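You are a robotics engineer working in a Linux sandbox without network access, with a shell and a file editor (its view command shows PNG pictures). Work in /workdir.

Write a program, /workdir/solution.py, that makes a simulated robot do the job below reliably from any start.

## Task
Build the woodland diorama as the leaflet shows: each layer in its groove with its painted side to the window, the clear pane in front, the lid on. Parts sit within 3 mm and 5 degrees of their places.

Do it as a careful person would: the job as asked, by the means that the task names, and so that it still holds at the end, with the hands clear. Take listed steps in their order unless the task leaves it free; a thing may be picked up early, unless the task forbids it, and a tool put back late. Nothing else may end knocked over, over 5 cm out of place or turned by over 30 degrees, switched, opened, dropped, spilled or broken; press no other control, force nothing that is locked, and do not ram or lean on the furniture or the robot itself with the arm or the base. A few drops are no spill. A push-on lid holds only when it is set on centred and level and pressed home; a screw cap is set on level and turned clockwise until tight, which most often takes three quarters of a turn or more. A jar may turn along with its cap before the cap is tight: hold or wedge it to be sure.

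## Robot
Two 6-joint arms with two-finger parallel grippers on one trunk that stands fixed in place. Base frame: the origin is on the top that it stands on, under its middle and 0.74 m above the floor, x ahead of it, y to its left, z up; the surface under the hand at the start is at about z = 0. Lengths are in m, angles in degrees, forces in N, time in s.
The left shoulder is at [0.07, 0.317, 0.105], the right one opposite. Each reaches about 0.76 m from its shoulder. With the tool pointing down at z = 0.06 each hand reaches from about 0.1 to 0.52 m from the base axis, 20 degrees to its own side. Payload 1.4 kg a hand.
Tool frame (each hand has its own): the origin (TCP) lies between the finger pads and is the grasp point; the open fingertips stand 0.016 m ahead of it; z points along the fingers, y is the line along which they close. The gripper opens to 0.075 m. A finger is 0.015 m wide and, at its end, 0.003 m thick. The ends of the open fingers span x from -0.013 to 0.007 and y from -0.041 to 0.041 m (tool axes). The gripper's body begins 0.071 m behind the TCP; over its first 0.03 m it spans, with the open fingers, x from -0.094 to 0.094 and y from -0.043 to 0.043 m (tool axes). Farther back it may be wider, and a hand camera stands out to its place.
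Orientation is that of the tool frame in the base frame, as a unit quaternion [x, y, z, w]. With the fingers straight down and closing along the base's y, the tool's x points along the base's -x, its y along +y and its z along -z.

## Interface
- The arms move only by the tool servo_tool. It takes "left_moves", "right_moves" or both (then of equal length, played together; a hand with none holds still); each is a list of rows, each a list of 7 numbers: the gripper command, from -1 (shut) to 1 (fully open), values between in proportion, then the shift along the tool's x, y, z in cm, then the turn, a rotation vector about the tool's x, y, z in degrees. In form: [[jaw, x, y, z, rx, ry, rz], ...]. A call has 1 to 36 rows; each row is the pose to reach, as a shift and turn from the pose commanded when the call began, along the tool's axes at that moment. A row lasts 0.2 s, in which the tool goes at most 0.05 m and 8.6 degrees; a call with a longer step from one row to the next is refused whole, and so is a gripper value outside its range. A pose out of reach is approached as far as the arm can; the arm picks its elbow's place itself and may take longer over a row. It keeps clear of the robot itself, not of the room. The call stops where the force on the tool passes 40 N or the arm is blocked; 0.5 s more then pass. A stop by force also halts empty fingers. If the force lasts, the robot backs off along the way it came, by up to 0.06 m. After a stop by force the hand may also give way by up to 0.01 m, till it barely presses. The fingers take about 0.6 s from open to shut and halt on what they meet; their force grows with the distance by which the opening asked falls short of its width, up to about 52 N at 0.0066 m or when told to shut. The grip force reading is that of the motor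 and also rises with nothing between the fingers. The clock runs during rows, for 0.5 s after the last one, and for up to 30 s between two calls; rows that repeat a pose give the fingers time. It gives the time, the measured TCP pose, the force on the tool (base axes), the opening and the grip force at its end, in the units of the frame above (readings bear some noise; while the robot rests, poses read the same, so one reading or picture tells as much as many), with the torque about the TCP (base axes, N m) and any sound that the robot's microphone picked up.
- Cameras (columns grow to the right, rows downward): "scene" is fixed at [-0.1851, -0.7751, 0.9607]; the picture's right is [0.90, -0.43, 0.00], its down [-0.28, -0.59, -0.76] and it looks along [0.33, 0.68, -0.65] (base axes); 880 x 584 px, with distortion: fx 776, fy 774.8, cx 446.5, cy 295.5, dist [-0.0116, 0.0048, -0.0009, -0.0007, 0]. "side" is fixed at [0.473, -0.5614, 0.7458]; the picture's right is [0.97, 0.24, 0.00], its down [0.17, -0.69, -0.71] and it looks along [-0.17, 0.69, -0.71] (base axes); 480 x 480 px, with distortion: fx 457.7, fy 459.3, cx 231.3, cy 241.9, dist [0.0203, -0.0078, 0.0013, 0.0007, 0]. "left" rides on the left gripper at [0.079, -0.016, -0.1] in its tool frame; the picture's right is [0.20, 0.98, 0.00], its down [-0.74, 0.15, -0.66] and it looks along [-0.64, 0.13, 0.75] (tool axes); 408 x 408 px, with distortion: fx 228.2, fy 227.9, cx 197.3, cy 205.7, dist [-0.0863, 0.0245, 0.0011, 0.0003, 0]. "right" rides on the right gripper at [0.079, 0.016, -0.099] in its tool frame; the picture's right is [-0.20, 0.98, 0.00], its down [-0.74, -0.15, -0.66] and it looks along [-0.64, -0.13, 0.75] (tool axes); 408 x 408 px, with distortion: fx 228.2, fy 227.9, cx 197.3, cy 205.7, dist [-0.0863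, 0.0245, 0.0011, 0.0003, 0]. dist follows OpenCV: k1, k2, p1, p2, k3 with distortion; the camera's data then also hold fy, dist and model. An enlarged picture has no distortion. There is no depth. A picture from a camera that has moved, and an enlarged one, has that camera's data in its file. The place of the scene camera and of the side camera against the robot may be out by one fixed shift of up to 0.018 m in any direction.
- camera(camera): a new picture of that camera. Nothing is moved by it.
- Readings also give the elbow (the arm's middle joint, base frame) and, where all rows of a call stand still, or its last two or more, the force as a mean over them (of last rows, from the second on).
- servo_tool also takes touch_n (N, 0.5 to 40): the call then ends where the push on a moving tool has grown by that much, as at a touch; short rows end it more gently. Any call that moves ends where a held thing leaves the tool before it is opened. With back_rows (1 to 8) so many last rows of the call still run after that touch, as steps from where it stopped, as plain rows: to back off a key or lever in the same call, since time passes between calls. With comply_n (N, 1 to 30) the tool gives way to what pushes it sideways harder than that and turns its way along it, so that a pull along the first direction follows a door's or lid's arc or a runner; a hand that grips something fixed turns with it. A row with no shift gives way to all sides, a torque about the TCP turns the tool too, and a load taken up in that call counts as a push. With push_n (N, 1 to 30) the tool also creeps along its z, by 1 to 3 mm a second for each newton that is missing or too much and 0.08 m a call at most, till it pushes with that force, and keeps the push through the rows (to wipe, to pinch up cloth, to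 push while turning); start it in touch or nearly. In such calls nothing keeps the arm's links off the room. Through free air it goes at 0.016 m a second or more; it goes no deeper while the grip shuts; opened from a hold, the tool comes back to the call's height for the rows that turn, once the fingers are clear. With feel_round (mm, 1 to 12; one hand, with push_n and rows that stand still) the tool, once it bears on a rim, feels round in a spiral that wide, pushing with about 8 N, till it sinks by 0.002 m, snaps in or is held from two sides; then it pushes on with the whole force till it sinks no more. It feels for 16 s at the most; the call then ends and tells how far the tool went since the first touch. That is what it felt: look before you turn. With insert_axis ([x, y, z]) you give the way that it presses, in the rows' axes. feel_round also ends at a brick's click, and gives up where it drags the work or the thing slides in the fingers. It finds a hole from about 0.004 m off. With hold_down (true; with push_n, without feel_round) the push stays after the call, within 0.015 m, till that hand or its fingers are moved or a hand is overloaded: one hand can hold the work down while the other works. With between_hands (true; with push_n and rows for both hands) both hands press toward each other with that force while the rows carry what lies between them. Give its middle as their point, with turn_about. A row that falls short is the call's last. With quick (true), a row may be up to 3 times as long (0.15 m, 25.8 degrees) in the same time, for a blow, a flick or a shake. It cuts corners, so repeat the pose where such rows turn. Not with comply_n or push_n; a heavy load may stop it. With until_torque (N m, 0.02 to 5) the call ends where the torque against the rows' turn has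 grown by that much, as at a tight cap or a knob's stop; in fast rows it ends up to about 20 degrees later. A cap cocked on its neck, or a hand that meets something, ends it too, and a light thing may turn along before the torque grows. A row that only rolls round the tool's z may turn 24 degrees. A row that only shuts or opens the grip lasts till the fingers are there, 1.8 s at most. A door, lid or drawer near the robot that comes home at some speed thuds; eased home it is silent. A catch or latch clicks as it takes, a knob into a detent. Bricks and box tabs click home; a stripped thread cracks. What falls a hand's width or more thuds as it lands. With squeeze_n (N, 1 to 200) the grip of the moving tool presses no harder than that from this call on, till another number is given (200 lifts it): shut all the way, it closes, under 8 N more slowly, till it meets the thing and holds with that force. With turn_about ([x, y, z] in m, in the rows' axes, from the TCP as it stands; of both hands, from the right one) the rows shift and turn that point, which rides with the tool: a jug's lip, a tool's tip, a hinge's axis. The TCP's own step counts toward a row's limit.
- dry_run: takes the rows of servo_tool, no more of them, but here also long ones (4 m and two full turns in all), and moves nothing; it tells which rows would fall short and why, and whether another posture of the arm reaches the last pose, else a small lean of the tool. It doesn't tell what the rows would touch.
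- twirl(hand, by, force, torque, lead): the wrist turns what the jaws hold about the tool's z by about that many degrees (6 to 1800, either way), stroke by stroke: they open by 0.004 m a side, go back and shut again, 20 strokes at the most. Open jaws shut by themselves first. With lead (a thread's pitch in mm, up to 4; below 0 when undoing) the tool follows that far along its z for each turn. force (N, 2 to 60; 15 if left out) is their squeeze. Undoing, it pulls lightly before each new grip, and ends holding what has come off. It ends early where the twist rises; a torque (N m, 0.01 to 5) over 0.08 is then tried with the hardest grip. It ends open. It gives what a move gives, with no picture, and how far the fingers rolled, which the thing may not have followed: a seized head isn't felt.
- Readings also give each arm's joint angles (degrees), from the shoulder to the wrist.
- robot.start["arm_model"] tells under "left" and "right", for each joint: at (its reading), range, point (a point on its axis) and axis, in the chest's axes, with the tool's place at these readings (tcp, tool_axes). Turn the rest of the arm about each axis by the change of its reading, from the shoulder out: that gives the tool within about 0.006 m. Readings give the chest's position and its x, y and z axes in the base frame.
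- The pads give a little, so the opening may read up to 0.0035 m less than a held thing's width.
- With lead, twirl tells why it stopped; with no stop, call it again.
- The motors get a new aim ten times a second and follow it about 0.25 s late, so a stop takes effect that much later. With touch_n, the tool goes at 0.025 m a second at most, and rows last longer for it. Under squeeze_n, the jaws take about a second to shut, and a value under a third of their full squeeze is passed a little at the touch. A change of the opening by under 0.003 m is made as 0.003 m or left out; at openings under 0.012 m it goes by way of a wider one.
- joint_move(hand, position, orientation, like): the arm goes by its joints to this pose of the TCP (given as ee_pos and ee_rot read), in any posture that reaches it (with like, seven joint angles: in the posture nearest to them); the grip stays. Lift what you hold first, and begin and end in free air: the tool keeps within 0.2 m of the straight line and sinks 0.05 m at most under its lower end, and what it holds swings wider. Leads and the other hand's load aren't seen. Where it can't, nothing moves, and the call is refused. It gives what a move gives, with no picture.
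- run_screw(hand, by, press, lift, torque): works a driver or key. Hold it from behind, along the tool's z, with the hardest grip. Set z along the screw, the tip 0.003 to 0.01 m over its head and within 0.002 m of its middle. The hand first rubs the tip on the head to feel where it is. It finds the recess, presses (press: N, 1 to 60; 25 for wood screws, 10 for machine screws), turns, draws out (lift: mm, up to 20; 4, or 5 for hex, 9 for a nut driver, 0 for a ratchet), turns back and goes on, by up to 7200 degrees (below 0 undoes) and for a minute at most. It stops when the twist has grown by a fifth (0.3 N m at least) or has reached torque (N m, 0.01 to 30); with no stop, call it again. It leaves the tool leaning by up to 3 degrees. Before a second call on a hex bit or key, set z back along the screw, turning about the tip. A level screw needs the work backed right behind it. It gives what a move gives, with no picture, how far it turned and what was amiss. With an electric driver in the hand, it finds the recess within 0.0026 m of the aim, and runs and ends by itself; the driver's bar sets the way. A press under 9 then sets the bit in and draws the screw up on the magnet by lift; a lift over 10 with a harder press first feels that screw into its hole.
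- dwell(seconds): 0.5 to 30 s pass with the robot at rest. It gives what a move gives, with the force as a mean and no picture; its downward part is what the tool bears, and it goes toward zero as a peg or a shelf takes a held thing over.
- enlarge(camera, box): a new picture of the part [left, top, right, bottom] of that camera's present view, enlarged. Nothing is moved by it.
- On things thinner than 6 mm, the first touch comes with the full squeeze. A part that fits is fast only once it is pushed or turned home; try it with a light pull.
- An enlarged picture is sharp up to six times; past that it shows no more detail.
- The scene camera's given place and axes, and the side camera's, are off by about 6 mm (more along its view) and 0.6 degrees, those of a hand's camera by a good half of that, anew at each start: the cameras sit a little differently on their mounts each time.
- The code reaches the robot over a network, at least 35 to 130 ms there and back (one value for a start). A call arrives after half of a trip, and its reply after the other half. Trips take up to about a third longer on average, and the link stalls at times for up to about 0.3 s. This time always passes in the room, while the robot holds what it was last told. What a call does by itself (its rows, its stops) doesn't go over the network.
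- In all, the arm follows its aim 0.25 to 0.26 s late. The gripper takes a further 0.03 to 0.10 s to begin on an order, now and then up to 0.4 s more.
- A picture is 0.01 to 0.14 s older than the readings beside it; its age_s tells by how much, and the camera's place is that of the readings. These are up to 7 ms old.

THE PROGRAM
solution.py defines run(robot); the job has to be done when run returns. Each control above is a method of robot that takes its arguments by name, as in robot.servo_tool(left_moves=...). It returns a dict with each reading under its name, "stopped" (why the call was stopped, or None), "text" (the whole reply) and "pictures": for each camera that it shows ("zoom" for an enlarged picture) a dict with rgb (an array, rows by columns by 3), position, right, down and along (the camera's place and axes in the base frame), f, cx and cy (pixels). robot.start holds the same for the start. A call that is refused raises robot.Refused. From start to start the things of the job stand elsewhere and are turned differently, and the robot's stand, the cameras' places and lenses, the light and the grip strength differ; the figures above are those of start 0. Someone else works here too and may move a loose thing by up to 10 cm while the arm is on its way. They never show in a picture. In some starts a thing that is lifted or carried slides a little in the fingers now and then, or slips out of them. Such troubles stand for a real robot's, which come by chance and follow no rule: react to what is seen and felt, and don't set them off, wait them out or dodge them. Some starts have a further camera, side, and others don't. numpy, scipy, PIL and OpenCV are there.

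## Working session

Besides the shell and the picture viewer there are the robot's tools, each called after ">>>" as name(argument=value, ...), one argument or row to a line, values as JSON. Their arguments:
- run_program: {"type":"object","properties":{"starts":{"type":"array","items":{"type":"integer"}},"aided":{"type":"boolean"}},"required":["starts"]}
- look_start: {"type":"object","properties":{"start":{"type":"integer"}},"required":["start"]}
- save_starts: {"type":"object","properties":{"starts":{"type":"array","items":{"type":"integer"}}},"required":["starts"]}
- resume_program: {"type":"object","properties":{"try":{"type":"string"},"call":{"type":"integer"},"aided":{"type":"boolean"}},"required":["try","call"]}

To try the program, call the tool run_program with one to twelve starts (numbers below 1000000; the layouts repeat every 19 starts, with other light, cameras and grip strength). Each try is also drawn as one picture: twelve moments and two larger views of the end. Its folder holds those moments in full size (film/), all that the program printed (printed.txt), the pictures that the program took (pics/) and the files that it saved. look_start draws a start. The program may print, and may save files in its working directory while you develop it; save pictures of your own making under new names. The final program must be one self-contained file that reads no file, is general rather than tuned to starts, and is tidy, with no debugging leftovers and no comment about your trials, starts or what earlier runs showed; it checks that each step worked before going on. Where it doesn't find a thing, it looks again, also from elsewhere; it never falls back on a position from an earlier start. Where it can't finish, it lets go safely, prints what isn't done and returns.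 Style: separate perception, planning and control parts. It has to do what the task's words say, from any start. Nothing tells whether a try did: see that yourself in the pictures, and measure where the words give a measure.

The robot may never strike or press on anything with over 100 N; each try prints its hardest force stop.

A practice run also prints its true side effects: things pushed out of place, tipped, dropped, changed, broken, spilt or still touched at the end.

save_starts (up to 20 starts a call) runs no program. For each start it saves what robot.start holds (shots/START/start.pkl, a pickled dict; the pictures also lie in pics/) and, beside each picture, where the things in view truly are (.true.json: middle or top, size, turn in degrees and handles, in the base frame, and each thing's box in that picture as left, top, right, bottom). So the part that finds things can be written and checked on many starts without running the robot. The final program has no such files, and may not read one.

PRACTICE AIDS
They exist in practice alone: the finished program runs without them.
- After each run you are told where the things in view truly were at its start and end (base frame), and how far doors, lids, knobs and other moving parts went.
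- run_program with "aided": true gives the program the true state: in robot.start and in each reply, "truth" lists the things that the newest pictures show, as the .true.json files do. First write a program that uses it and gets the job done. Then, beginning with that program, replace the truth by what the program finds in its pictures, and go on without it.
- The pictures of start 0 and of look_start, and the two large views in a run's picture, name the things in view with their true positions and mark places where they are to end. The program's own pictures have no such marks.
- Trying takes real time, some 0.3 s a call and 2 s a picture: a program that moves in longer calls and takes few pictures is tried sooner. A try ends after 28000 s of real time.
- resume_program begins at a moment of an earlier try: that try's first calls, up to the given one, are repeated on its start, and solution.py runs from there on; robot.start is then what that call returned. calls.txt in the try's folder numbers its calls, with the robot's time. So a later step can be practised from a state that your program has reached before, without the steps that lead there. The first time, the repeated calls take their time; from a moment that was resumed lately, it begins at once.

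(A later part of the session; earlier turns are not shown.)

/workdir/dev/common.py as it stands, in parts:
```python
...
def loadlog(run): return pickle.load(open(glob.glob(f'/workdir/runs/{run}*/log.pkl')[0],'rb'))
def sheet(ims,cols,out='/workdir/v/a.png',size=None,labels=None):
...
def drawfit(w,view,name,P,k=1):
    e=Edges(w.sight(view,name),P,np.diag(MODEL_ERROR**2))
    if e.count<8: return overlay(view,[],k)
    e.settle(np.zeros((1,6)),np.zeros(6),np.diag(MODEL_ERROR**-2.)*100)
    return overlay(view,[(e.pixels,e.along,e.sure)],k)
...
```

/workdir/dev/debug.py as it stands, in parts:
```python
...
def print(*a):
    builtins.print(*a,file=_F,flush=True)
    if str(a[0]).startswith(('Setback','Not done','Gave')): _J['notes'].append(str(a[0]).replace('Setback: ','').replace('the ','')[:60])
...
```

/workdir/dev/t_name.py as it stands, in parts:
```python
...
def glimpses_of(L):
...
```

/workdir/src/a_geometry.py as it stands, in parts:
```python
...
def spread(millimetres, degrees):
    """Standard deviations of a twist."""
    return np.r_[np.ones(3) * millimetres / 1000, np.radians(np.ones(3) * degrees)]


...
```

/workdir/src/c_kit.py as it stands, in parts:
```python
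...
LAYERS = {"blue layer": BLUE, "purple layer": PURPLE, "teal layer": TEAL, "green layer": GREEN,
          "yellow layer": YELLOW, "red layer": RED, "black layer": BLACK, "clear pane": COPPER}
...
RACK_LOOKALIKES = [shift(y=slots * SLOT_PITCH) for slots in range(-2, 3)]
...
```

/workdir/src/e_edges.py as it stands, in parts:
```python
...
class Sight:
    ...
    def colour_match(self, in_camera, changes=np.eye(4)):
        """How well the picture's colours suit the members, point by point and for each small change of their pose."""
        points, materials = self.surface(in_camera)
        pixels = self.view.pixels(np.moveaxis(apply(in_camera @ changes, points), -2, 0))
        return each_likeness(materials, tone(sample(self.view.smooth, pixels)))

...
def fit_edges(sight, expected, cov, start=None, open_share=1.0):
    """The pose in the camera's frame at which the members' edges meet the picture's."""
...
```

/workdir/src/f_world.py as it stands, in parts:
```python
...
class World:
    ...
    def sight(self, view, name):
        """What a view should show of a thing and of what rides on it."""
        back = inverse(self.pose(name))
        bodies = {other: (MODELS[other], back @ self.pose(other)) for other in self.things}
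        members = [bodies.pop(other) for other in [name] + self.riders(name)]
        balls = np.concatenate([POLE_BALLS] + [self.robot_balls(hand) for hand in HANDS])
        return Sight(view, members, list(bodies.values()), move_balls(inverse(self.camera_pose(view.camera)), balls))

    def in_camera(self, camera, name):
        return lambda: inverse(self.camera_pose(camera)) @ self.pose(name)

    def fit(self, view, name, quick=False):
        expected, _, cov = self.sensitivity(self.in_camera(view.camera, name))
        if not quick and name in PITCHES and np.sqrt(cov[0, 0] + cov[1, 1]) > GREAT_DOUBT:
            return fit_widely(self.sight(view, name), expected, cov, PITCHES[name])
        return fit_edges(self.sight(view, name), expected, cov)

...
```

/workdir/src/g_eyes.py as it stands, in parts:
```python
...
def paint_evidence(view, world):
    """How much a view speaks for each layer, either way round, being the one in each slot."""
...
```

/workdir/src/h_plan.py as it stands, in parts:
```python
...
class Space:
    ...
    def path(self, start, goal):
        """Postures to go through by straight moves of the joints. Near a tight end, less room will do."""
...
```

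>>> run_program(
  starts=[270,289,308,255,256,257,258,259,260,261],
)

```text
start 270: the program ran to its end; ended at 875 s after 428 calls; force stops 0; side effects: none; picture: runs/044_start270/film.png
truly, at the start (base frame, m): diorama case middle [0.396, -0.097, 0.082], turned 99.0 degrees; blue sky layer middle [0.304, 0.103, 0.058], turned -105.0 degrees; purple mountain layer middle [0.174, 0.138, 0.058], turned -105.0 degrees; teal hill layer middle [0.226, -0.435, 0.058], turned -87.0 degrees; green fir layer middle [0.392, 0.081, 0.058], turned -105.0 degrees; yellow fence layer middle [0.261, 0.115, 0.058], turned -105.0 degrees; red toadstool layer middle [0.348, 0.092, 0.058], turned -105.0 degrees; black bough layer middle [0.217, 0.126, 0.058], turned -105.0 degrees; clear pane middle [0.184, -0.437, 0.058], turned -87.0 degrees; skylight lid middle [0.348, -0.429, 0.036], turned -87.0 degrees; lid board middle [0.306, -0.431, 0.014], turned -87.0 degrees; ledger paper pad middle [0.58, 0.31, 0.006], turned -93.0 degrees; layer rack middle [0.283, 0.109, 0.014], turned -105.0 degrees; floral paper pad middle [0.58, -0.575, 0.006], turned -88.0 degrees
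truly, at the end (base frame, m): diorama case middle [0.289, -0.157, 0.062], turned -94.0 degrees; blue sky layer middle [0.359, -0.163, 0.072], turned -94.0 degrees; purple mountain layer middle [0.339, -0.161, 0.072], turned -94.0 degrees; teal hill layer middle [0.319, -0.16, 0.072], turned -95.0 degrees; green fir layer middle [0.299, -0.156, 0.072], turned -95.0 degrees; yellow fence layer middle [0.279, -0.157, 0.072], turned -94.0 degrees; red toadstool layer middle [0.259, -0.154, 0.072], turned -94.0 degrees; black bough layer middle [0.239, -0.153, 0.072], turned -95.0 degrees; clear pane middle [0.219, -0.152, 0.072], turned -94.0 degrees; skylight lid middle [0.288, -0.157, 0.125], turned -94.0 degrees; lid board middle [0.306, -0.431, 0.014], turned -87.0 degrees; diorama leaflet middle [0.604, -0.22, 0.133], turned -90.0 degrees; ledger paper pad middle [0.58, 0.31, 0.006], turned -93.0 degrees; layer rack middle [0.283, 0.109, 0.014], turned -105.0 degrees; floral paper pad middle [0.58, -0.575, 0.006], turned -88.0 degrees
done=9 real=1149 cpu=218 calls=428 stopped in row 7 (left hand): held thing left tool; commande

start 289: the program ran to its end; ended at 784 s after 396 calls; force stops 0; side effects: none; picture: runs/044_start289/film.png
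truly, at the start (base frame, m): diorama case middle [0.396, -0.097, 0.082], turned 99.0 degrees; blue sky layer middle [0.304, 0.103, 0.058], turned -105.0 degrees; purple mountain layer middle [0.174, 0.138, 0.058], turned -105.0 degrees; teal hill layer middle [0.226, -0.435, 0.058], turned -87.0 degrees; green fir layer middle [0.392, 0.081, 0.058], turned -105.0 degrees; yellow fence layer middle [0.261, 0.115, 0.058], turned -105.0 degrees; red toadstool layer middle [0.348, 0.092, 0.058], turned -105.0 degrees; black bough layer middle [0.217, 0.126, 0.058], turned -105.0 degrees; clear pane middle [0.184, -0.437, 0.058], turned -87.0 degrees; skylight lid middle [0.348, -0.429, 0.036], turned -87.0 degrees; lid board middle [0.306, -0.431, 0.014], turned -87.0 degrees; ledger paper pad middle [0.58, 0.31, 0.006], turned -93.0 degrees; layer rack middle [0.283, 0.109, 0.014], turned -105.0 degrees; floral paper pad middle [0.58, -0.575, 0.006], turned -88.0 degrees
truly, at the end (base frame, m): diorama case middle [0.286, -0.146, 0.062], turned -89.0 degrees; blue sky layer middle [0.356, -0.146, 0.072], turned -89.0 degrees; purple mountain layer middle [0.336, -0.144, 0.072], turned -89.0 degrees; teal hill layer middle [0.316, -0.146, 0.072], turned -89.0 degrees; green fir layer middle [0.296, -0.146, 0.072], turned -89.0 degrees; yellow fence layer middle [0.277, -0.147, 0.072], turned -89.0 degrees; red toadstool layer middle [0.256, -0.146, 0.072], turned -89.0 degrees; black bough layer middle [0.236, -0.146, 0.072], turned -89.0 degrees; clear pane middle [0.216, -0.146, 0.072], turned -89.0 degrees; skylight lid middle [0.285, -0.147, 0.125], turned -89.0 degrees; lid board middle [0.306, -0.431, 0.014], turned -87.0 degrees; diorama leaflet middle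 [0.604, -0.22, 0.133], turned -90.0 degrees; ledger paper pad middle [0.58, 0.31, 0.006], turned -93.0 degrees; layer rack middle [0.283, 0.109, 0.014], turned -105.0 degrees; floral paper pad middle [0.58, -0.575, 0.006], turned -88.0 degrees
done=9 real=1040 cpu=193 calls=396 black layer caught on rim.

start 308: the program ran to its end; ended at 851 s after 407 calls; force stops 0; side effects: none; picture: runs/044_start308/film.png
truly, at the start (base frame, m): diorama case middle [0.396, -0.097, 0.082], turned 99.0 degrees; blue sky layer middle [0.304, 0.103, 0.058], turned -105.0 degrees; purple mountain layer middle [0.174, 0.138, 0.058], turned -105.0 degrees; teal hill layer middle [0.226, -0.435, 0.058], turned -87.0 degrees; green fir layer middle [0.392, 0.081, 0.058], turned -105.0 degrees; yellow fence layer middle [0.261, 0.115, 0.058], turned -105.0 degrees; red toadstool layer middle [0.348, 0.092, 0.058], turned -105.0 degrees; black bough layer middle [0.217, 0.126, 0.058], turned -105.0 degrees; clear pane middle [0.184, -0.437, 0.058], turned -87.0 degrees; skylight lid middle [0.348, -0.429, 0.036], turned -87.0 degrees; lid board middle [0.306, -0.431, 0.014], turned -87.0 degrees; ledger paper pad middle [0.58, 0.31, 0.006], turned -93.0 degrees; layer rack middle [0.283, 0.109, 0.014], turned -105.0 degrees; floral paper pad middle [0.58, -0.575, 0.006], turned -88.0 degrees
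truly, at the end (base frame, m): diorama case middle [0.287, -0.15, 0.062], turned -89.0 degrees; blue sky layer middle [0.356, -0.15, 0.072], turned -89.0 degrees; purple mountain layer middle [0.336, -0.148, 0.072], turned -89.0 degrees; teal hill layer middle [0.317, -0.149, 0.072], turned -89.0 degrees; green fir layer middle [0.297, -0.15, 0.072], turned -89.0 degrees; yellow fence layer middle [0.276, -0.151, 0.072], turned -89.0 degrees; red toadstool layer middle [0.256, -0.15, 0.072], turned -89.0 degrees; black bough layer middle [0.236, -0.151, 0.072], turned -89.0 degrees; clear pane middle [0.217, -0.151, 0.072], turned -89.0 degrees; skylight lid middle [0.286, -0.151, 0.125], turned -89.0 degrees; lid board middle [0.306, -0.431, 0.014], turned -87.0 degrees; diorama leaflet middle [0.604, -0.22, 0.133], turned -90.0 degrees; ledger paper pad middle [0.58, 0.31, 0.006], turned -93.0 degrees; layer rack middle [0.283, 0.109, 0.014], turned -105.0 degrees; floral paper pad middle [0.58, -0.575, 0.006], turned -88.0 degrees
done=9 real=1112 cpu=220 calls=407 stopped in row 5 (right hand): held thing left tool; command

start 255: the program ran to its end; ended at 1705 s after 743 calls; force stops 1, the hardest at 40 N; side effects: none; picture: runs/044_start255/film.png
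truly, at the start (base frame, m): diorama case middle [0.4, 0.101, 0.062], turned -98.0 degrees; blue sky layer middle [0.318, 0.417, 0.058], turned -110.0 degrees; purple mountain layer middle [0.191, 0.464, 0.058], turned -110.0 degrees; teal hill layer middle [0.263, -0.216, 0.058], turned -93.0 degrees; green fir layer middle [0.402, 0.386, 0.058], turned -110.0 degrees; yellow fence layer middle [0.276, 0.433, 0.058], turned -110.0 degrees; red toadstool layer middle [0.36, 0.401, 0.058], turned -110.0 degrees; black bough layer middle [0.234, 0.448, 0.058], turned -110.0 degrees; clear pane middle [0.221, -0.214, 0.058], turned -93.0 degrees; skylight lid middle [0.385, -0.222, 0.036], turned -93.0 degrees; lid board middle [0.343, -0.22, 0.014], turned -93.0 degrees; layer rack middle [0.297, 0.425, 0.014], turned -110.0 degrees; floral paper pad middle [0.63, -0.325, 0.006], turned -88.0 degrees; door lever middle [-0.111, 0.772, 0.281], turned to -0.0 degrees (shut 0.0, open 40.0); diorama leaflet middle [0.63, 0.077, 0.133], turned -90.0 degrees
truly, at the end (base frame, m): diorama case middle [0.38, 0.086, 0.062], turned -97.0 degrees; blue sky layer middle [0.449, 0.077, 0.072], turned -97.0 degrees; purple mountain layer middle [0.186, 0.466, 0.058], turned -110.0 degrees; teal hill layer middle [0.41, 0.082, 0.072], turned -97.0 degrees; green fir layer middle [0.39, 0.086, 0.072], turned -97.0 degrees; yellow fence layer middle [0.37, 0.088, 0.072], turned -97.0 degrees; red toadstool layer middle [0.35, 0.089, 0.072], turned -97.0 degrees; black bough layer middle [0.43, 0.079, 0.072], turned -97.0 degrees; clear pane middle [0.221, -0.214, 0.058], turned -93.0 degrees; skylight lid middle [0.385, -0.222, 0.036], turned -93.0 degrees; layer rack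 middle [0.292, 0.427, 0.014], turned -110.0 degrees; lid board middle [0.343, -0.22, 0.014], turned -93.0 degrees; floral paper pad middle [0.63, -0.325, 0.006], turned -88.0 degrees; diorama leaflet middle [0.63, 0.077, 0.133], turned -90.0 degrees; ledger paper pad middle [0.63, 0.56, 0.006], turned -93.0 degrees
truly, parts that move: door lever turns from 0 (shut) to 40 (open) degrees: -0 at the start, -0 to -0 on the way, -0 at the end
done=6 real=2175 cpu=731 calls=743 . | stopped in row 1 (right hand): force on tool passed its limi | black layer is not where it was expected. | fingers cannot get at black layer. | fingers cannot get at black layer. | fingers cannot get at black layer. | fingers cannot get at black layer. | stopped in row 14 (left hand): held thing left tool; command | black layer is not where it was expected. | fingers cannot get at black layer. | fingers cannot get at black layer. | Gave up: black layer could not be put in place. Not in place

start 256: the program ran to its end; ended at 531 s after 300 calls; force stops 0; side effects: none; picture: runs/044_start256/film.png
truly, at the start (base frame, m): diorama case middle [0.342, -0.234, 0.062], turned -84.0 degrees; blue sky layer middle [0.277, 0.084, 0.058], turned -71.0 degrees; purple mountain layer middle [0.15, 0.04, 0.058], turned -71.0 degrees; teal hill layer middle [0.202, -0.495, 0.058], turned -85.0 degrees; green fir layer middle [0.362, 0.114, 0.058], turned -71.0 degrees; yellow fence layer middle [0.235, 0.07, 0.058], turned -71.0 degrees; red toadstool layer middle [0.32, 0.099, 0.058], turned -71.0 degrees; black bough layer middle [0.192, 0.055, 0.058], turned -71.0 degrees; clear pane middle [0.16, -0.499, 0.058], turned -85.0 degrees; skylight lid middle [0.323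, -0.485, 0.036], turned -85.0 degrees; lid board middle [0.281, -0.489, 0.014], turned -85.0 degrees; ledger paper pad middle [0.58, 0.31, 0.006], turned -93.0 degrees; layer rack middle [0.256, 0.077, 0.014], turned -71.0 degrees; floral paper pad middle [0.58, -0.575, 0.006], turned -88.0 degrees
truly, at the end (base frame, m): diorama case middle [0.342, -0.234, 0.062], turned -84.0 degrees; blue sky layer middle [0.411, -0.228, 0.072], turned -84.0 degrees; purple mountain layer middle [0.392, -0.23, 0.072], turned -84.0 degrees; teal hill layer middle [0.371, -0.231, 0.072], turned -84.0 degrees; green fir layer middle [0.352, -0.232, 0.072], turned -85.0 degrees; yellow fence layer middle [0.332, -0.235, 0.072], turned -84.0 degrees; red toadstool layer middle [0.312, -0.236, 0.072], turned -85.0 degrees; black bough layer middle [0.292, -0.24, 0.072], turned -84.0 degrees; clear pane middle [0.272, -0.24, 0.072], turned -84.0 degrees; skylight lid middle [0.341, -0.235, 0.125], turned -85.0 degrees; lid board middle [0.281, -0.489, 0.014], turned -85.0 degrees; ledger paper pad middle [0.58, 0.31, 0.006], turned -93.0 degrees; diorama leaflet middle [0.56, -0.162, 0.133], turned -90.0 degrees; layer rack middle [0.257, 0.077, 0.014], turned -71.0 degrees; floral paper pad middle [0.58, -0.575, 0.006], turned -88.0 degrees
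done=9 real=720 cpu=81 calls=300

start 257: the program ran to its end; ended at 534 s after 293 calls; force stops 0; side effects: none; picture: runs/044_start257/film.png
truly, at the start (base frame, m): diorama case middle [0.373, 0.131, 0.062], turned -104.0 degrees; blue sky layer middle [0.336, 0.366, 0.058], turned -95.0 degrees; purple mountain layer middle [0.201, 0.378, 0.058], turned -95.0 degrees; teal hill layer middle [0.258, -0.214, 0.058], turned -111.0 degrees; green fir layer middle [0.425, 0.358, 0.058], turned -95.0 degrees; yellow fence layer middle [0.291, 0.37, 0.058], turned -95.0 degrees; red toadstool layer middle [0.38, 0.362, 0.058], turned -95.0 degrees; black bough layer middle [0.246, 0.374, 0.058], turned -95.0 degrees; clear pane middle [0.219, -0.199, 0.058], turned -111.0 degrees; skylight lid middle [0.372, -0.259, 0.036], turned -111.0 degrees; lid board middle [0.333, -0.243, 0.014], turned -111.0 degrees; layer rack middle [0.314, 0.368, 0.014], turned -95.0 degrees; floral paper pad middle [0.63, -0.325, 0.006], turned -88.0 degrees; door lever middle [-0.111, 0.772, 0.281], turned to -0.0 degrees (shut 0.0, open 40.0)
truly, at the end (base frame, m): diorama case middle [0.373, 0.131, 0.062], turned -104.0 degrees; blue sky layer middle [0.441, 0.114, 0.072], turned -104.0 degrees; purple mountain layer middle [0.422, 0.119, 0.072], turned -104.0 degrees; teal hill layer middle [0.403, 0.123, 0.072], turned -104.0 degrees; green fir layer middle [0.383, 0.128, 0.072], turned -104.0 degrees; yellow fence layer middle [0.363, 0.133, 0.072], turned -104.0 degrees; red toadstool layer middle [0.344, 0.138, 0.072], turned -104.0 degrees; black bough layer middle [0.324, 0.142, 0.072], turned -104.0 degrees; clear pane middle [0.305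, 0.148, 0.072], turned -104.0 degrees; skylight lid middle [0.373, 0.131, 0.125], turned -104.0 degrees; layer rack middle [0.314, 0.368, 0.014], turned -95.0 degrees; lid board middle [0.333, -0.243, 0.014], turned -111.0 degrees; diorama leaflet middle [0.608, 0.179, 0.133], turned -91.0 degrees; floral paper pad middle [0.63, -0.325, 0.006], turned -88.0 degrees; ledger paper pad middle [0.63, 0.56, 0.006], turned -93.0 degrees
truly, parts that move: door lever turns from 0 (shut) to 40 (open) degrees: -0 at the start, -0 to -0 on the way, -0 at the end
done=9 real=706 cpu=86 calls=293

start 258: the program ran to its end; ended at 1532 s after 714 calls; force stops 0; side effects: none; picture: runs/044_start258/film.png
truly, at the start (base frame, m): diorama case middle [0.244, -0.216, 0.062], turned -79.0 degrees; blue sky layer middle [0.283, 0.09, 0.058], turned -81.0 degrees; purple mountain layer middle [0.149, 0.069, 0.058], turned -81.0 degrees; teal hill layer middle [0.193, -0.479, 0.058], turned -104.0 degrees; green fir layer middle [0.372, 0.104, 0.058], turned -81.0 degrees; yellow fence layer middle [0.238, 0.083, 0.058], turned -81.0 degrees; red toadstool layer middle [0.327, 0.097, 0.058], turned -81.0 degrees; black bough layer middle [0.194, 0.076, 0.058], turned -81.0 degrees; clear pane middle [0.152, -0.468, 0.058], turned -104.0 degrees; skylight lid middle [0.311, -0.509, 0.036], turned -104.0 degrees; diorama leaflet middle [0.564, -0.155, 0.133], turned -86.0 degrees; ledger paper pad middle [0.58, 0.31, 0.006], turned -93.0 degrees; lid board middle [0.27, -0.499, 0.014], turned -104.0 degrees; layer rack middle [0.261, 0.086, 0.014], turned -81.0 degrees; floral paper pad middle [0.58, -0.575, 0.006], turned -88.0 degrees
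truly, at the end (base frame, m): diorama case middle [0.223, -0.198, 0.062], turned -90.0 degrees; blue sky layer middle [0.293, -0.198, 0.072], turned -90.0 degrees; purple mountain layer middle [0.273, -0.198, 0.072], turned -90.0 degrees; teal hill layer middle [0.253, -0.198, 0.072], turned -90.0 degrees; green fir layer middle [0.233, -0.198, 0.072], turned -90.0 degrees; yellow fence layer middle [0.213, -0.199, 0.072], turned -90.0 degrees; red toadstool layer middle [0.193, -0.197, 0.072], turned -90.0 degrees; black bough layer middle [0.172, -0.197, 0.072], turned -90.0 degrees; clear pane middle [0.153, -0.199, 0.072], turned 90.0 degrees; skylight lid middle [0.222, -0.199, 0.125], turned -90.0 degrees; lid board middle [0.27, -0.499, 0.014], turned -104.0 degrees; diorama leaflet middle [0.564, -0.155, 0.133], turned -86.0 degrees; ledger paper pad middle [0.58, 0.31, 0.006], turned -93.0 degrees; layer rack middle [0.261, 0.086, 0.014], turned -81.0 degrees; floral paper pad middle [0.58, -0.575, 0.006], turned -88.0 degrees
done=9 real=1789 cpu=410 calls=714 clear pane is not home. | fingers did not close on clear pane alone. | clear pane is not where it was expected. | fingers cannot get at clear pane. | fingers did not close on clear pane alone. | fingers did not close on clear pane alone. | fingers did not close on clear pane alone. | fingers cannot get at clear pane. | fingers did not close on clear pane alone. | clear pane does not come free. | clear pane caught on rim.

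start 259: the program ran to its end; ended at 554 s after 299 calls; force stops 0; side effects: none; picture: runs/044_start259/film.png
truly, at the start (base frame, m): diorama case middle [0.256, 0.119, 0.062], turned -105.0 degrees; blue sky layer middle [0.367, 0.404, 0.058], turned -101.0 degrees; purple mountain layer middle [0.234, 0.428, 0.058], turned -101.0 degrees; teal hill layer middle [0.268, -0.198, 0.058], turned -92.0 degrees; green fir layer middle [0.455, 0.387, 0.058], turned -101.0 degrees; yellow fence layer middle [0.323, 0.412, 0.058], turned -101.0 degrees; red toadstool layer middle [0.411, 0.395, 0.058], turned -101.0 degrees; black bough layer middle [0.279, 0.42, 0.058], turned -101.0 degrees; clear pane middle [0.226, -0.197, 0.058], turned -92.0 degrees; skylight lid middle [0.39, -0.203, 0.036], turned -92.0 degrees; lid board middle [0.348, -0.201, 0.014], turned -92.0 degrees; layer rack middle [0.345, 0.408, 0.014], turned -101.0 degrees; floral paper pad middle [0.63, -0.325, 0.006], turned -88.0 degrees; door lever middle [-0.111, 0.772, 0.281], turned to -0.0 degrees (shut 0.0, open 40.0); diorama leaflet middle [0.627, 0.084, 0.133], turned -90.0 degrees
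truly, at the end (base frame, m): diorama case middle [0.256, 0.119, 0.062], turned -105.0 degrees; blue sky layer middle [0.323, 0.1, 0.072], turned -105.0 degrees; purple mountain layer middle [0.304, 0.105, 0.072], turned -105.0 degrees; teal hill layer middle [0.285, 0.11, 0.072], turned -105.0 degrees; green fir layer middle [0.266, 0.117, 0.072], turned -105.0 degrees; yellow fence layer middle [0.246, 0.121, 0.072], turned -105.0 degrees; red toadstool layer middle [0.227, 0.126, 0.072], turned -105.0 degrees; black bough layer middle [0.207, 0.132, 0.072], turned -104.0 degrees; clear pane middle [0.188, 0.136, 0.072], turned -105.0 degrees; skylight lid middle [0.256, 0.118, 0.125], turned -105.0 degrees; layer rack middle [0.344, 0.408, 0.014], turned -101.0 degrees; lid board middle [0.348, -0.201, 0.014], turned -92.0 degrees; floral paper pad middle [0.63, -0.325, 0.006], turned -88.0 degrees; diorama leaflet middle [0.627, 0.084, 0.133], turned -90.0 degrees; ledger paper pad middle [0.63, 0.56, 0.006], turned -93.0 degrees
truly, parts that move: door lever turns from 0 (shut) to 40 (open) degrees: -0 at the start, -0 to -0 on the way, -0 at the end
done=9 real=729 cpu=94 calls=299 black layer is out of reach.

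start 260: the program ran to its end; ended at 716 s after 394 calls; force stops 0; side effects: none; picture: runs/044_start260/film.png
truly, at the start (base frame, m): diorama case middle [0.389, 0.129, 0.062], turned -115.0 degrees; blue sky layer middle [0.338, 0.425, 0.058], turned -69.0 degrees; purple mountain layer middle [0.212, 0.376, 0.058], turned -69.0 degrees; teal hill layer middle [0.279, -0.213, 0.058], turned -91.0 degrees; green fir layer middle [0.422, 0.458, 0.058], turned -69.0 degrees; yellow fence layer middle [0.296, 0.409, 0.058], turned -69.0 degrees; red toadstool layer middle [0.38, 0.442, 0.058], turned -69.0 degrees; black bough layer middle [0.254, 0.393, 0.058], turned -69.0 degrees; clear pane middle [0.237, -0.212, 0.058], turned -91.0 degrees; skylight lid middle [0.401, -0.215, 0.036], turned -91.0 degrees; lid board middle [0.359, -0.214, 0.014], turned -91.0 degrees; layer rack middle [0.318, 0.417, 0.014], turned -69.0 degrees; floral paper pad middle [0.63, -0.325, 0.006], turned -88.0 degrees; door lever middle [-0.111, 0.772, 0.281], turned to -0.0 degrees (shut 0.0, open 40.0); diorama leaflet middle [0.625, 0.06, 0.133], turned -90.0 degrees
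truly, at the end (base frame, m): diorama case middle [0.389, 0.129, 0.062], turned -115.0 degrees; blue sky layer middle [0.453, 0.101, 0.072], turned -115.0 degrees; purple mountain layer middle [0.434, 0.108, 0.072], turned -115.0 degrees; teal hill layer middle [0.417, 0.117, 0.072], turned -115.0 degrees; green fir layer middle [0.397, 0.124, 0.072], turned -115.0 degrees; yellow fence layer middle [0.379, 0.133, 0.072], turned -115.0 degrees; red toadstool layer middle [0.361, 0.142, 0.072], turned -115.0 degrees; black bough layer middle [0.343, 0.149, 0.072], turned -115.0 degrees; clear pane middle [0.325, 0.158, 0.072], turned -115.0 degrees; skylight lid middle [0.388, 0.129, 0.125], turned -115.0 degrees; layer rack middle [0.318, 0.417, 0.014], turned -69.0 degrees; lid board middle [0.359, -0.214, 0.014], turned -91.0 degrees; floral paper pad middle [0.63, -0.325, 0.006], turned -88.0 degrees; ledger paper pad middle [0.63, 0.56, 0.006], turned -93.0 degrees
truly, parts that move: door lever turns from 0 (shut) to 40 (open) degrees: -0 at the start, -0 to -0 on the way, -0 at the end
done=9 real=897 cpu=110 calls=394 stopped in row 7 (right hand): held thing left tool; command

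start 261: the program ran to its end; ended at 538 s after 321 calls; force stops 0; side effects: none; picture: runs/044_start261/film.png
truly, at the start (base frame, m): diorama case middle [0.324, 0.108, 0.062], turned -63.0 degrees; blue sky layer middle [0.384, 0.378, 0.058], turned -88.0 degrees; purple mountain layer middle [0.249, 0.372, 0.058], turned -88.0 degrees; teal hill layer middle [0.239, -0.238, 0.058], turned -95.0 degrees; green fir layer middle [0.474, 0.382, 0.058], turned -88.0 degrees; yellow fence layer middle [0.339, 0.376, 0.058], turned -88.0 degrees; red toadstool layer middle [0.429, 0.38, 0.058], turned -88.0 degrees; black bough layer middle [0.294, 0.374, 0.058], turned -88.0 degrees; clear pane middle [0.197, -0.234, 0.058], turned -95.0 degrees; skylight lid middle [0.36, -0.25, 0.036], turned -95.0 degrees; lid board middle [0.318, -0.246, 0.014], turned -95.0 degrees; floral paper pad middle [0.63, -0.325, 0.006], turned -88.0 degrees; layer rack middle [0.362, 0.377, 0.014], turned -88.0 degrees; diorama leaflet middle [0.624, 0.04, 0.133], turned -93.0 degrees
truly, at the end (base frame, m): diorama case middle [0.324, 0.108, 0.062], turned -63.0 degrees; blue sky layer middle [0.386, 0.141, 0.072], turned -63.0 degrees; purple mountain layer middle [0.368, 0.131, 0.072], turned -63.0 degrees; teal hill layer middle [0.35, 0.122, 0.072], turned -63.0 degrees; green fir layer middle [0.333, 0.112, 0.072], turned -63.0 degrees; yellow fence layer middle [0.314, 0.105, 0.072], turned -63.0 degrees; red toadstool layer middle [0.297, 0.096, 0.072], turned -63.0 degrees; black bough layer middle [0.279, 0.086, 0.072], turned -63.0 degrees; clear pane middle [0.261, 0.078, 0.072], turned -63.0 degrees; skylight lid middle [0.323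, 0.108, 0.125], turned -63.0 degrees; layer rack middle [0.362, 0.377, 0.014], turned -88.0 degrees; lid board middle [0.318, -0.246, 0.014], turned -95.0 degrees; floral paper pad middle [0.63, -0.325, 0.006], turned -88.0 degrees; ledger paper pad middle [0.63, 0.56, 0.006], turned -93.0 degrees; diorama leaflet middle [0.624, 0.04, 0.133], turned -93.0 degrees
done=9 real=737 cpu=93 calls=321 clear pane caught on rim. | clear pane caught on rim.
```

```bash
cd /workdir; cd dev; export OMP_NUM_THREADS=1 OPENBLAS_NUM_THREADS=1; cat > /tmp/a.py <<'E'
import sys; sys.path.insert(0,'/workdir/dev')
from t_name import *
L=loadlog('044_start255'); gl=glimpses_of(L)
np.set_printoptions(precision=2)
ims=[]
for v,w in gl:
    e=paint_evidence(v,w)
    if np.abs(e[:2]).max()>0: print(v.camera,v.cast,'slot0 purple/black',e[0,[1,6]].ravel(),'slot1',e[1,[1,6]].ravel()); ims.append(drawfit(w,v,'rack',w.in_camera(v.camera,'rack')()))
sheet(ims,4,size=400)
E
python /tmp/a.py; grep "layer rack \[\|pane board \[" ../runs/044_start255/debug.txt | head -8
```

```text
left 1.0 slot0 purple/black [-0.26 -0.13 -0.18 -0.2 ] slot1 [-0.23 -0.24 -0.21 -0.23]
scene [1.   1.01 0.99] slot0 purple/black [-0.26 -0.13  0.36  0.09] slot1 [-0.26 -0.18 -0.24 -0.2 ]
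side [0.99 1.01 1.  ] slot0 purple/black [ 0.45 -0.24  0.47 -0.21] slot1 [ 0.36 -0.24  0.42 -0.22]
   purple layer rack [   0.  -112.5    8.     0.     0.     0. ]
   black layer rack [  0.  -67.5   8.    0.    0.    0. ]
   yellow layer rack [  0.  -22.5   8.    0.    0.    0. ]
   blue layer rack [ 0.  22.5  8.   0.   0.   0. ]
   red layer rack [ 0.  67.5  8.   0.   0.   0. ]
   green layer rack [  0.  112.5   8.    0.    0.    0. ]
   clear pane board [   0. -122.    8.    0.    0.    0.]
```

View /workdir/v/a.png

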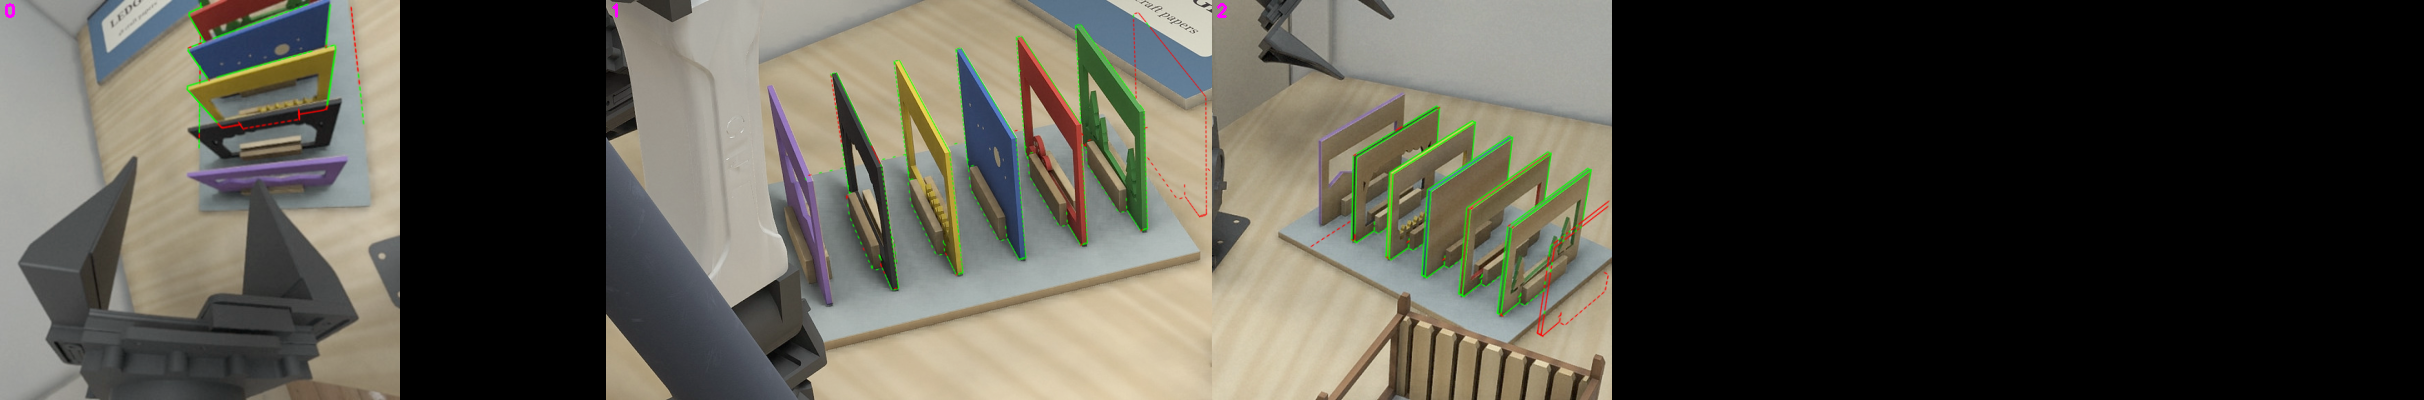

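```bash
cd /workdir; awk '/SEATED purple/{exit} {print}' runs/044_start255/debug.txt | grep -v "^      call\|settled" | awk '!/fit#/ || $4>0.45 || /left/ || /purple/' | grep -v "leaflet\| board \|right case\|scene case\|side case" | cut -c1-105 | tr -s ' ' | head -90
```

```text
survey [] t=0.0 real=1 call=0
 fit#6 scene rack 0.61 n858 c0.59/1166 [ 2.3 0.9 -2.8 0.2 -0.1 -0.7]
 fit#8 scene rack 0.67 n657 c0.59/871 [-5.6 -1.9 -3.4 0.3 -0.1 -0.7]
 fit#9 scene rack 0.67 n658 c0.60/827 [-5.5 -1.9 -3.4 0.3 -0.1 -0.7]
 fit#20 side rack 0.53 n934 c0.74/1303 [ 1.1 0.3 -1.2 0. -0.2 0.1]
 fit#27 scene rack 0.67 n668 c0.61/814 [-1.2 0.3 -0.9 0.1 0. -0.1]
 fit#34 side rack 0.53 n937 c0.73/1347 [0.4 0.1 0. 0. 0. 0. ]
 fit#41 left case 0.72 n465 c0.94/253 [15.6 0.4 2.7 0.8 -0.9 3.1]
 fit#42 left rack 0.18 n8 c1.00/7 [ 0.1 -0.2 0. 0. 0. 0. ]
 fit#45 left rack 0.71 n457 c0.72/1111 [10.7 48. -2.2 -0.5 -1. -0.1]
 fit#46 left case 0.00 n0 c-1.00/0 [0. 0. 0. 0. 0. 0.]
 fit#57 scene rack 0.73 n653 c0.73/950 [-1.4 1. -1.4 0. -0.1 -0.1]
 fit#58 side rack 0.65 n924 c0.86/1274 [-0.2 0.4 -1. -0.1 -0.1 0. ]
 fit#60 left rack 0.00 n0 c-1.00/0 [0. 0. 0. 0. 0. 0.]
 fit#61 left rack 0.40 n790 c0.54/1096 [ 0.1 0.2 -0.3 0. 0.1 0.2]
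 fit#64 scene rack 0.69 n417 c0.69/578 [-0.1 0.4 0. -0.1 0. 0. ]
 fit#67 left rack 0.00 n0 c-1.00/0 [0. 0. 0. 0. 0. 0.]
 fit#68 left rack 0.46 n717 c0.61/1246 [-0.1 0.2 -0.4 -0.1 0.1 0.2]
 fit#71 scene rack 0.72 n534 c0.72/791 [-0.3 0.4 -0.2 -0.1 0. 0. ]
 fit#72 side rack 0.55 n915 c0.85/1350 [-0.2 0.1 -0.3 -0.1 0. 0. ]
 fit#74 left rack 0.14 n8 c1.00/12 [ 0. -0.1 0. 0. 0. 0. ]
 fit#75 left rack 0.72 n458 c0.73/1109 [-0.3 0.2 -0.6 -0.1 0.2 0.3]
 fit#78 scene rack 0.74 n652 c0.75/993 [-0.4 0.4 -0.4 -0.1 -0.1 0. ]
 fit#79 side rack 0.66 n924 c0.88/1326 [-0.1 0.1 -0.4 -0.1 0. 0.1]
 fit#81 left rack 0.80 n48 c0.72/57 [-0.2 0.2 0.1 0. 0. 0. ]
 fit#82 left rack 0.66 n326 c0.73/988 [-0.6 0.3 -0.5 0. 0.2 0.2]
 fit#84 right rack 0.71 n14 c0.84/10 [0. 0.2 0. 0. 0. 0. ]
 fit#85 scene rack 0.77 n748 c0.78/1169 [-0.4 0.4 -0.5 -0.1 -0.1 0. ]
 fit#86 side rack 0.79 n930 c0.92/1244 [-0.2 0.1 -0.5 -0.1 0. 0. ]
 fit#88 left rack 0.36 n105 c0.52/174 [-0.3 0.2 -0.3 0. 0. 0. ]
 fit#89 left rack 0.63 n221 c0.86/799 [-0.9 0.2 -0.6 -0.1 0.2 0.2]
 fit#92 scene rack 0.66 n703 c0.72/1149 [-0.1 0.3 -0.4 -0.1 0. 0. ]
 fit#93 side rack 0.69 n882 c0.88/1234 [-0.1 0.1 -0.5 -0.1 0. 0. ]
 case None [416.5 91.2 0.3 0. 0. -99.3]
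 rack None [ 324.3 417.9 -0.2 0. 0. -112.5]
 purple layer rack [ 0. -112.5 8. 0. 0. 0. ]
 black layer rack [ 0. -67.5 8. 0. 0. 0. ]
 yellow layer rack [ 0. -22.5 8. 0. 0. 0. ]
 blue layer rack [ 0. 22.5 8. 0. 0. 0. ]
 red layer rack [ 0. 67.5 8. 0. 0. 0. ]
 green layer rack [ 0. 112.5 8. 0. 0. 0. ]
 fit#97 left case 0.32 n784 c0.68/282 [-8.1 4.2 -2.2 0.3 0.8 0.5]
 fit#101 left case 0.42 n691 c0.76/280 [-8.4 3.6 -2.3 0.3 0.9 0.3]
 fit#105 left case 0.47 n663 c0.90/279 [-7.8 7.1 -0.2 1. 1. 0.1]
 fit#109 left case 0.44 n608 c0.77/266 [-9. 6.1 -1.3 0.5 1. 0.2]
 fit#113 left case 0.42 n587 c0.79/269 [-12.3 -4.6 -3.1 -0.3 0.4 0.1]
 fit#117 left case 0.35 n791 c0.69/267 [ 7. -1.9 -2.7 -0.1 -0.8 0.2]
 fit#121 left case 0.41 n736 c0.79/255 [ 7.6 -3.7 -2. -0.3 -0.8 0.4]
 fit#125 left case 0.47 n679 c0.87/261 [ 7.9 -7.2 -0.2 -0.9 -1. 0.1]
 fit#129 left case 0.44 n632 c0.75/248 [ 8. -4.3 -1.9 -0.4 -0.9 0.5]
 fit#133 left case 0.41 n609 c0.70/256 [12.2 3.7 -2. 0. -0.4 0.1]
 INSPECT case [ 0.2 0.2 0. 0. 0. -0.2]
pick ['blue layer'] t=68.1 real=196 call=21
 fit#135 right rack 0.78 n363 c0.67/715 [-10.6 -5.2 19.6 0.4 1.4 -1.1]
 fit#136 right blue layer 0.79 n74 c0.40/266 [-0.4 -0.1 0. 0. 0. 0. ]
 fit#137 right rack 0.75 n906 c0.64/1413 [ 0.5 0.8 -0.2 0.1 0. 0. ]
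 fit#138 right blue layer 0.77 n87 c0.29/263 [0.4 0.1 0. 0. 0. 0. ]
 grip right pinch [52.7 0. 86.8] z [-0.94, -0.0, -0.34] w 0.003 57.8
 fit#139 right rack 0.79 n614 c0.76/938 [-0.6 -0.6 1.9 0. 0.2 0.2]
seat ['blue layer'] t=96.6 real=218 call=33
 fit#140 left case 0.40 n386 c0.73/182 [-6.3 7.6 3. 0.8 0.6 0.8]
 fit#141 left blue layer 0.77 n137 c0.97/288 [-20.8 0. 4.7 0.6 0.8 1.1]
 fit#143 right blue layer 0.79 n111 c0.92/289 [ 8.7 -0.1 -3.8 -0.2 -0.1 0. ]
 fit#145 scene blue layer 0.82 n120 c0.97/284 [ 6. 0.6 -0.2 -0.3 -0.6 0.1]
 off seat [ -0.5 -3.7 114.3 -0.2 -0.5 0.2] in hand [-1.4 -0.1 -1.3 0. -0.4 0. ]
 fit#146 left case 0.70 n341 c0.80/188 [ 0. -1.8 -0.6 0.5 -0.2 -0.6]
 fit#147 left blue layer 0.82 n172 c0.96/293 [ 0.1 -0.1 -0.5 0. 0.1 0. ]
 fit#149 right blue layer 0.79 n112 c0.91/287 [ 0.2 -0.1 0.1 0. 0. -0.1]
 off seat [ 0. 0.2 85.9 -0.3 -0.2 0. ] in hand [-1.3 -0.1 -2. 0. -0.2 0. ]
 fit#150 left case 0.71 n332 c0.77/196 [ 0.2 -0.1 0. 0.2 -0.1 -0.1]
 fit#151 left blue layer 0.81 n163 c0.97/287 [-0.1 0.1 0.9 0. 0.1 0. ]
 fit#153 right blue layer 0.80 n91 c0.94/285 [ 0.1 -0.1 0.1 0. 0. -0.1]
 off seat [ 0.9 -0.5 72.6 -0.2 -0.1 -0.1] in hand [-1. -0.1 -1.9 0. -0.1 0. ]
check_seated ['blue layer'] t=121.0 real=249 call=50
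 fit#154 left case 0.71 n404 c0.83/396 [ 0.1 -0.1 -0.2 0.1 0. -0.1]
 fit#155 left blue layer 0.81 n54 c0.91/193 [ 0.9 0. -0.8 0.2 -0.1 0. ]
 fit#157 right blue layer 0.79 n46 c0.95/89 [-0.2 -0.1 0.6 0.2 0.2 -0.2]
 SEATED blue layer [0. 0. 0. 0. 0. 0.]
pick ['purple layer'] t=121.0 real=251 call=52
 fit#158 left rack 0.30 n459 c0.28/717 [-4.2 7.3 0.2 -0.2 0.4 1.2]
 fit#159 left purple layer 0.64 n63 c0.01/230 [ 0.3 5.9 0.3 -1.4 0.1 1.5]
 fit#160 right rack 0.76 n204 c0.79/259 [-0.7 1.6 -0.3 0.2 0. -0.7]
 fit#161 right purple layer 0.00 n0 c-1.00/0 [0. 0. 0. 0. 0. 0.]
 fit#162 left rack 0.46 n489 c0.34/709 [-7.2 4. -1.2 -0.1 0.8 0.1]
 fit#163 left purple layer 0.66 n167 c0.20/229 [ 0.3 2.2 -1.5 -0.6 0.1 0.2]
 fit#164 right rack 0.75 n210 c0.80/290 [-0.4 0. -0.1 0. -0.1 0. ]
 fit#165 right purple layer 0.00 n0 c-1.00/0 [0. 0. 0. 0. 0. 0.]
 grip left pinch [-47.7 0. 87.5] z [-0.08, 0.0, -1.0] w 0.0036 57.7
 fit#166 left rack 0.37 n302 c0.35/474 [-8.6 -5. -0.8 -0.7 0.5 1. ]
 fit#167 right rack 0.72 n171 c0.77/232 [-0.5 -5.6 0. -0.1 0. 0.5]
```

```bash
cd /workdir
cat > dev/t_hops.py <<'E'
# fits of the rack's lookalikes in the naming glimpses -> /tmp/hops_K.pkl
from t_name import *
out=[]
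for run in sys.argv[2:]:
    run=os.path.basename(run)
    try: L=loadlog(run); gl=glimpses_of(L)
    except Exception as e: continue
    names=[list(LAYERS).index(n+' layer') for n in 'purple black yellow blue red green'.split()]
    for v,w in gl:
        s=w.sight(v,'rack'); P=w.in_camera(v.camera,'rack')()
        if w.fit(v,'rack',quick=True).count<250: continue
        rows=[]
        for c in RACK_LOOKALIKES:
            f=fit_edges(s,P@c,np.diag(spread(2,.5)**2)); m=s.colour_match(f.pose)
            rows.append((f.score,f.count,np.r_[m,0].mean(),len(m)))
        out.append((run,v.camera,np.array(rows)))
pickle.dump(out,open(f'/tmp/hops_{sys.argv[1]}.pkl','wb'))
E
cd dev; export OMP_NUM_THREADS=1 OPENBLAS_NUM_THREADS=1; (timeout 560 python t_hops.py 0 ../runs/044_* ../runs/041_* ../runs/040_* & timeout 560 python t_hops.py 1 ../runs/034_* ../runs/029_* ../runs/035_*; wait); cat > /tmp/b.py <<'E'
import pickle,numpy as np
D=[d for k in (0,1) for d in pickle.load(open(f'/tmp/hops_{k}.pkl','rb')) if '255' not in d[0]]
print(len(D))
def test(name,f):
    for kind in ('left','right'),('scene','side'):
        m=np.array([(lambda x:x[2]-np.delete(x,2).max())(f(*d[2].T)) for d in D if d[1] in kind])
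        print(name,kind[0],len(m),'wrong',(m<0).sum(),np.round(np.percentile(m,[0,5,25,50]),2),end=' | ')
    print()
for k in 10,100,300,1000: test(f'k{k}',lambda s,n,c,p:s*n/(n+k)+c)
for k in 100,300,1000: test(f'kk{k}',lambda s,n,c,p:(s+c)*n/(n+k))
for a in .1,.2,.3,.5: test(f'log{a}',lambda s,n,c,p:s+c+a*np.log(n+10))
E
python /tmp/b.py
```

```text
189
k10 left 94 wrong 29 [-0.68 -0.43 -0.04  0.07] | k10 scene 95 wrong 13 [-0.3  -0.24  0.08  0.15] | 
k100 left 94 wrong 25 [-0.49 -0.3  -0.01  0.08] | k100 scene 95 wrong 13 [-0.27 -0.21  0.09  0.15] | 
k300 left 94 wrong 23 [-0.41 -0.24  0.01  0.07] | k300 scene 95 wrong 13 [-0.26 -0.18  0.09  0.14] | 
k1000 left 94 wrong 25 [-0.38 -0.21 -0.01  0.04] | k1000 scene 95 wrong 13 [-0.23 -0.13  0.06  0.11] | 
kk100 left 94 wrong 20 [-0.29 -0.23  0.03  0.1 ] | kk100 scene 95 wrong 13 [-0.26 -0.21  0.11  0.15] | 
kk300 left 94 wrong 17 [-0.24 -0.21  0.02  0.08] | kk300 scene 95 wrong 12 [-0.24 -0.18  0.09  0.13] | 
kk1000 left 94 wrong 18 [-0.19 -0.15  0.01  0.03] | kk1000 scene 95 wrong 13 [-0.18 -0.11  0.03  0.07] | 
log0.1 left 94 wrong 24 [-0.64 -0.4  -0.    0.09] | log0.1 scene 95 wrong 13 [-0.29 -0.25  0.1   0.17] | 
log0.2 left 94 wrong 22 [-0.55 -0.34  0.03  0.1 ] | log0.2 scene 95 wrong 13 [-0.29 -0.24  0.11  0.18] | 
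log0.3 left 94 wrong 21 [-0.47 -0.32  0.03  0.11] | log0.3 scene 95 wrong 13 [-0.3  -0.25  0.13  0.19] | 
log0.5 left 94 wrong 18 [-0.39 -0.34  0.03  0.12] | log0.5 scene 95 wrong 13 [-0.3  -0.26  0.14  0.19] | 
```

```bash
cat > /tmp/b.py <<'E'
import pickle,numpy as np,collections
D=[d for k in (0,1) for d in pickle.load(open(f'/tmp/hops_{k}.pkl','rb')) if '255' not in d[0]]
g=lambda s,n,c,p:s+c+.3*np.log(n+10)
lab={r:int(np.argmax(sum([g(*d[2].T) for d in D if d[0]==r and d[1] in('scene','side')],np.eye(5)[2]*1e-3))) for r in {d[0] for d in D}}
print({r:l for r,l in lab.items() if l!=2},len(lab))
def test(name,f):
    for kind in ('left','right'),('scene','side'):
        m=np.array([(lambda x:x[lab[d[0]]]-np.delete(x,lab[d[0]]).max())(f(*d[2].T)) for d in D if d[1] in kind])
        print(name,kind[0],len(m),'wrong',(m<0).sum(),np.round(np.percentile(m,[0,5,25,50]),2),end=' | ')
    print()
test('k10',lambda s,n,c,p:s*n/(n+10)+c)
for k in 100,300: test(f'kk{k}',lambda s,n,c,p:(s+c)*n/(n+k))
for a in .3,.5: test(f'log{a}',lambda s,n,c,p:s+c+a*np.log(n+10))
for a,b in (.3,.3),(.4,.4),(.45,.3): test(f'sum{a}',lambda s,n,c,p:((s-a)*n+(c-b)*p*.5)/1000)
np.set_printoptions(precision=2,suppress=True,linewidth=160)
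for d in D:
    x=g(*d[2].T); l=lab[d[0]]
    if x.argmax()!=l: print(d[0],d[1],l,x.argmax(),d[2][l],d[2][x.argmax()])
E
python /tmp/b.py
```

```text
{'044_start258': 0, '044_start260': 0, '044_start289': 0, '044_start256': 0, '044_start259': 0, '044_start270': 0, '044_start308': 0, '044_start257': 0, '044_start261': 0} 55
k10 left 94 wrong 11 [-0.16 -0.05  0.04  0.12] | k10 scene 95 wrong 1 [-0.12  0.03  0.13  0.16] | 
kk100 left 94 wrong 3 [-0.13  0.02  0.09  0.12] | kk100 scene 95 wrong 1 [-0.1   0.08  0.14  0.16] | 
kk300 left 94 wrong 4 [-0.22  0.01  0.05  0.09] | kk300 scene 95 wrong 2 [-0.07  0.05  0.1   0.13] | 
log0.3 left 94 wrong 3 [-0.02  0.03  0.1   0.15] | log0.3 scene 95 wrong 1 [-0.1   0.1   0.16  0.2 ] | 
log0.5 left 94 wrong 2 [-0.09  0.03  0.1   0.13] | log0.5 scene 95 wrong 1 [-0.09  0.1   0.16  0.19] | 
sum0.3 left 94 wrong 16 [-0.08 -0.03  0.03  0.06] | sum0.3 scene 95 wrong 4 [-0.01  0.01  0.07  0.11] | 
sum0.4 left 94 wrong 9 [-0.05 -0.01  0.03  0.07] | sum0.4 scene 95 wrong 1 [-0.01  0.03  0.08  0.12] | 
sum0.45 left 94 wrong 12 [-0.06 -0.02  0.02  0.06] | sum0.45 scene 95 wrong 1 [-0.01  0.02  0.08  0.12] | 
044_start308 scene 0 2 [   0.74  799.      0.65 1026.  ] [  0.67 758.     0.83 948.  ]
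041_start250 left 2 4 [  0.63 302.     0.72 776.  ] [  0.63 259.     0.77 771.  ]
040_start6 left 2 0 [  0.61 272.     0.63 217.  ] [  0.62 241.     0.67 161.  ]
029_start234 left 2 1 [  0.68 260.     0.66 285.  ] [  0.68 257.     0.66 278.  ]
```

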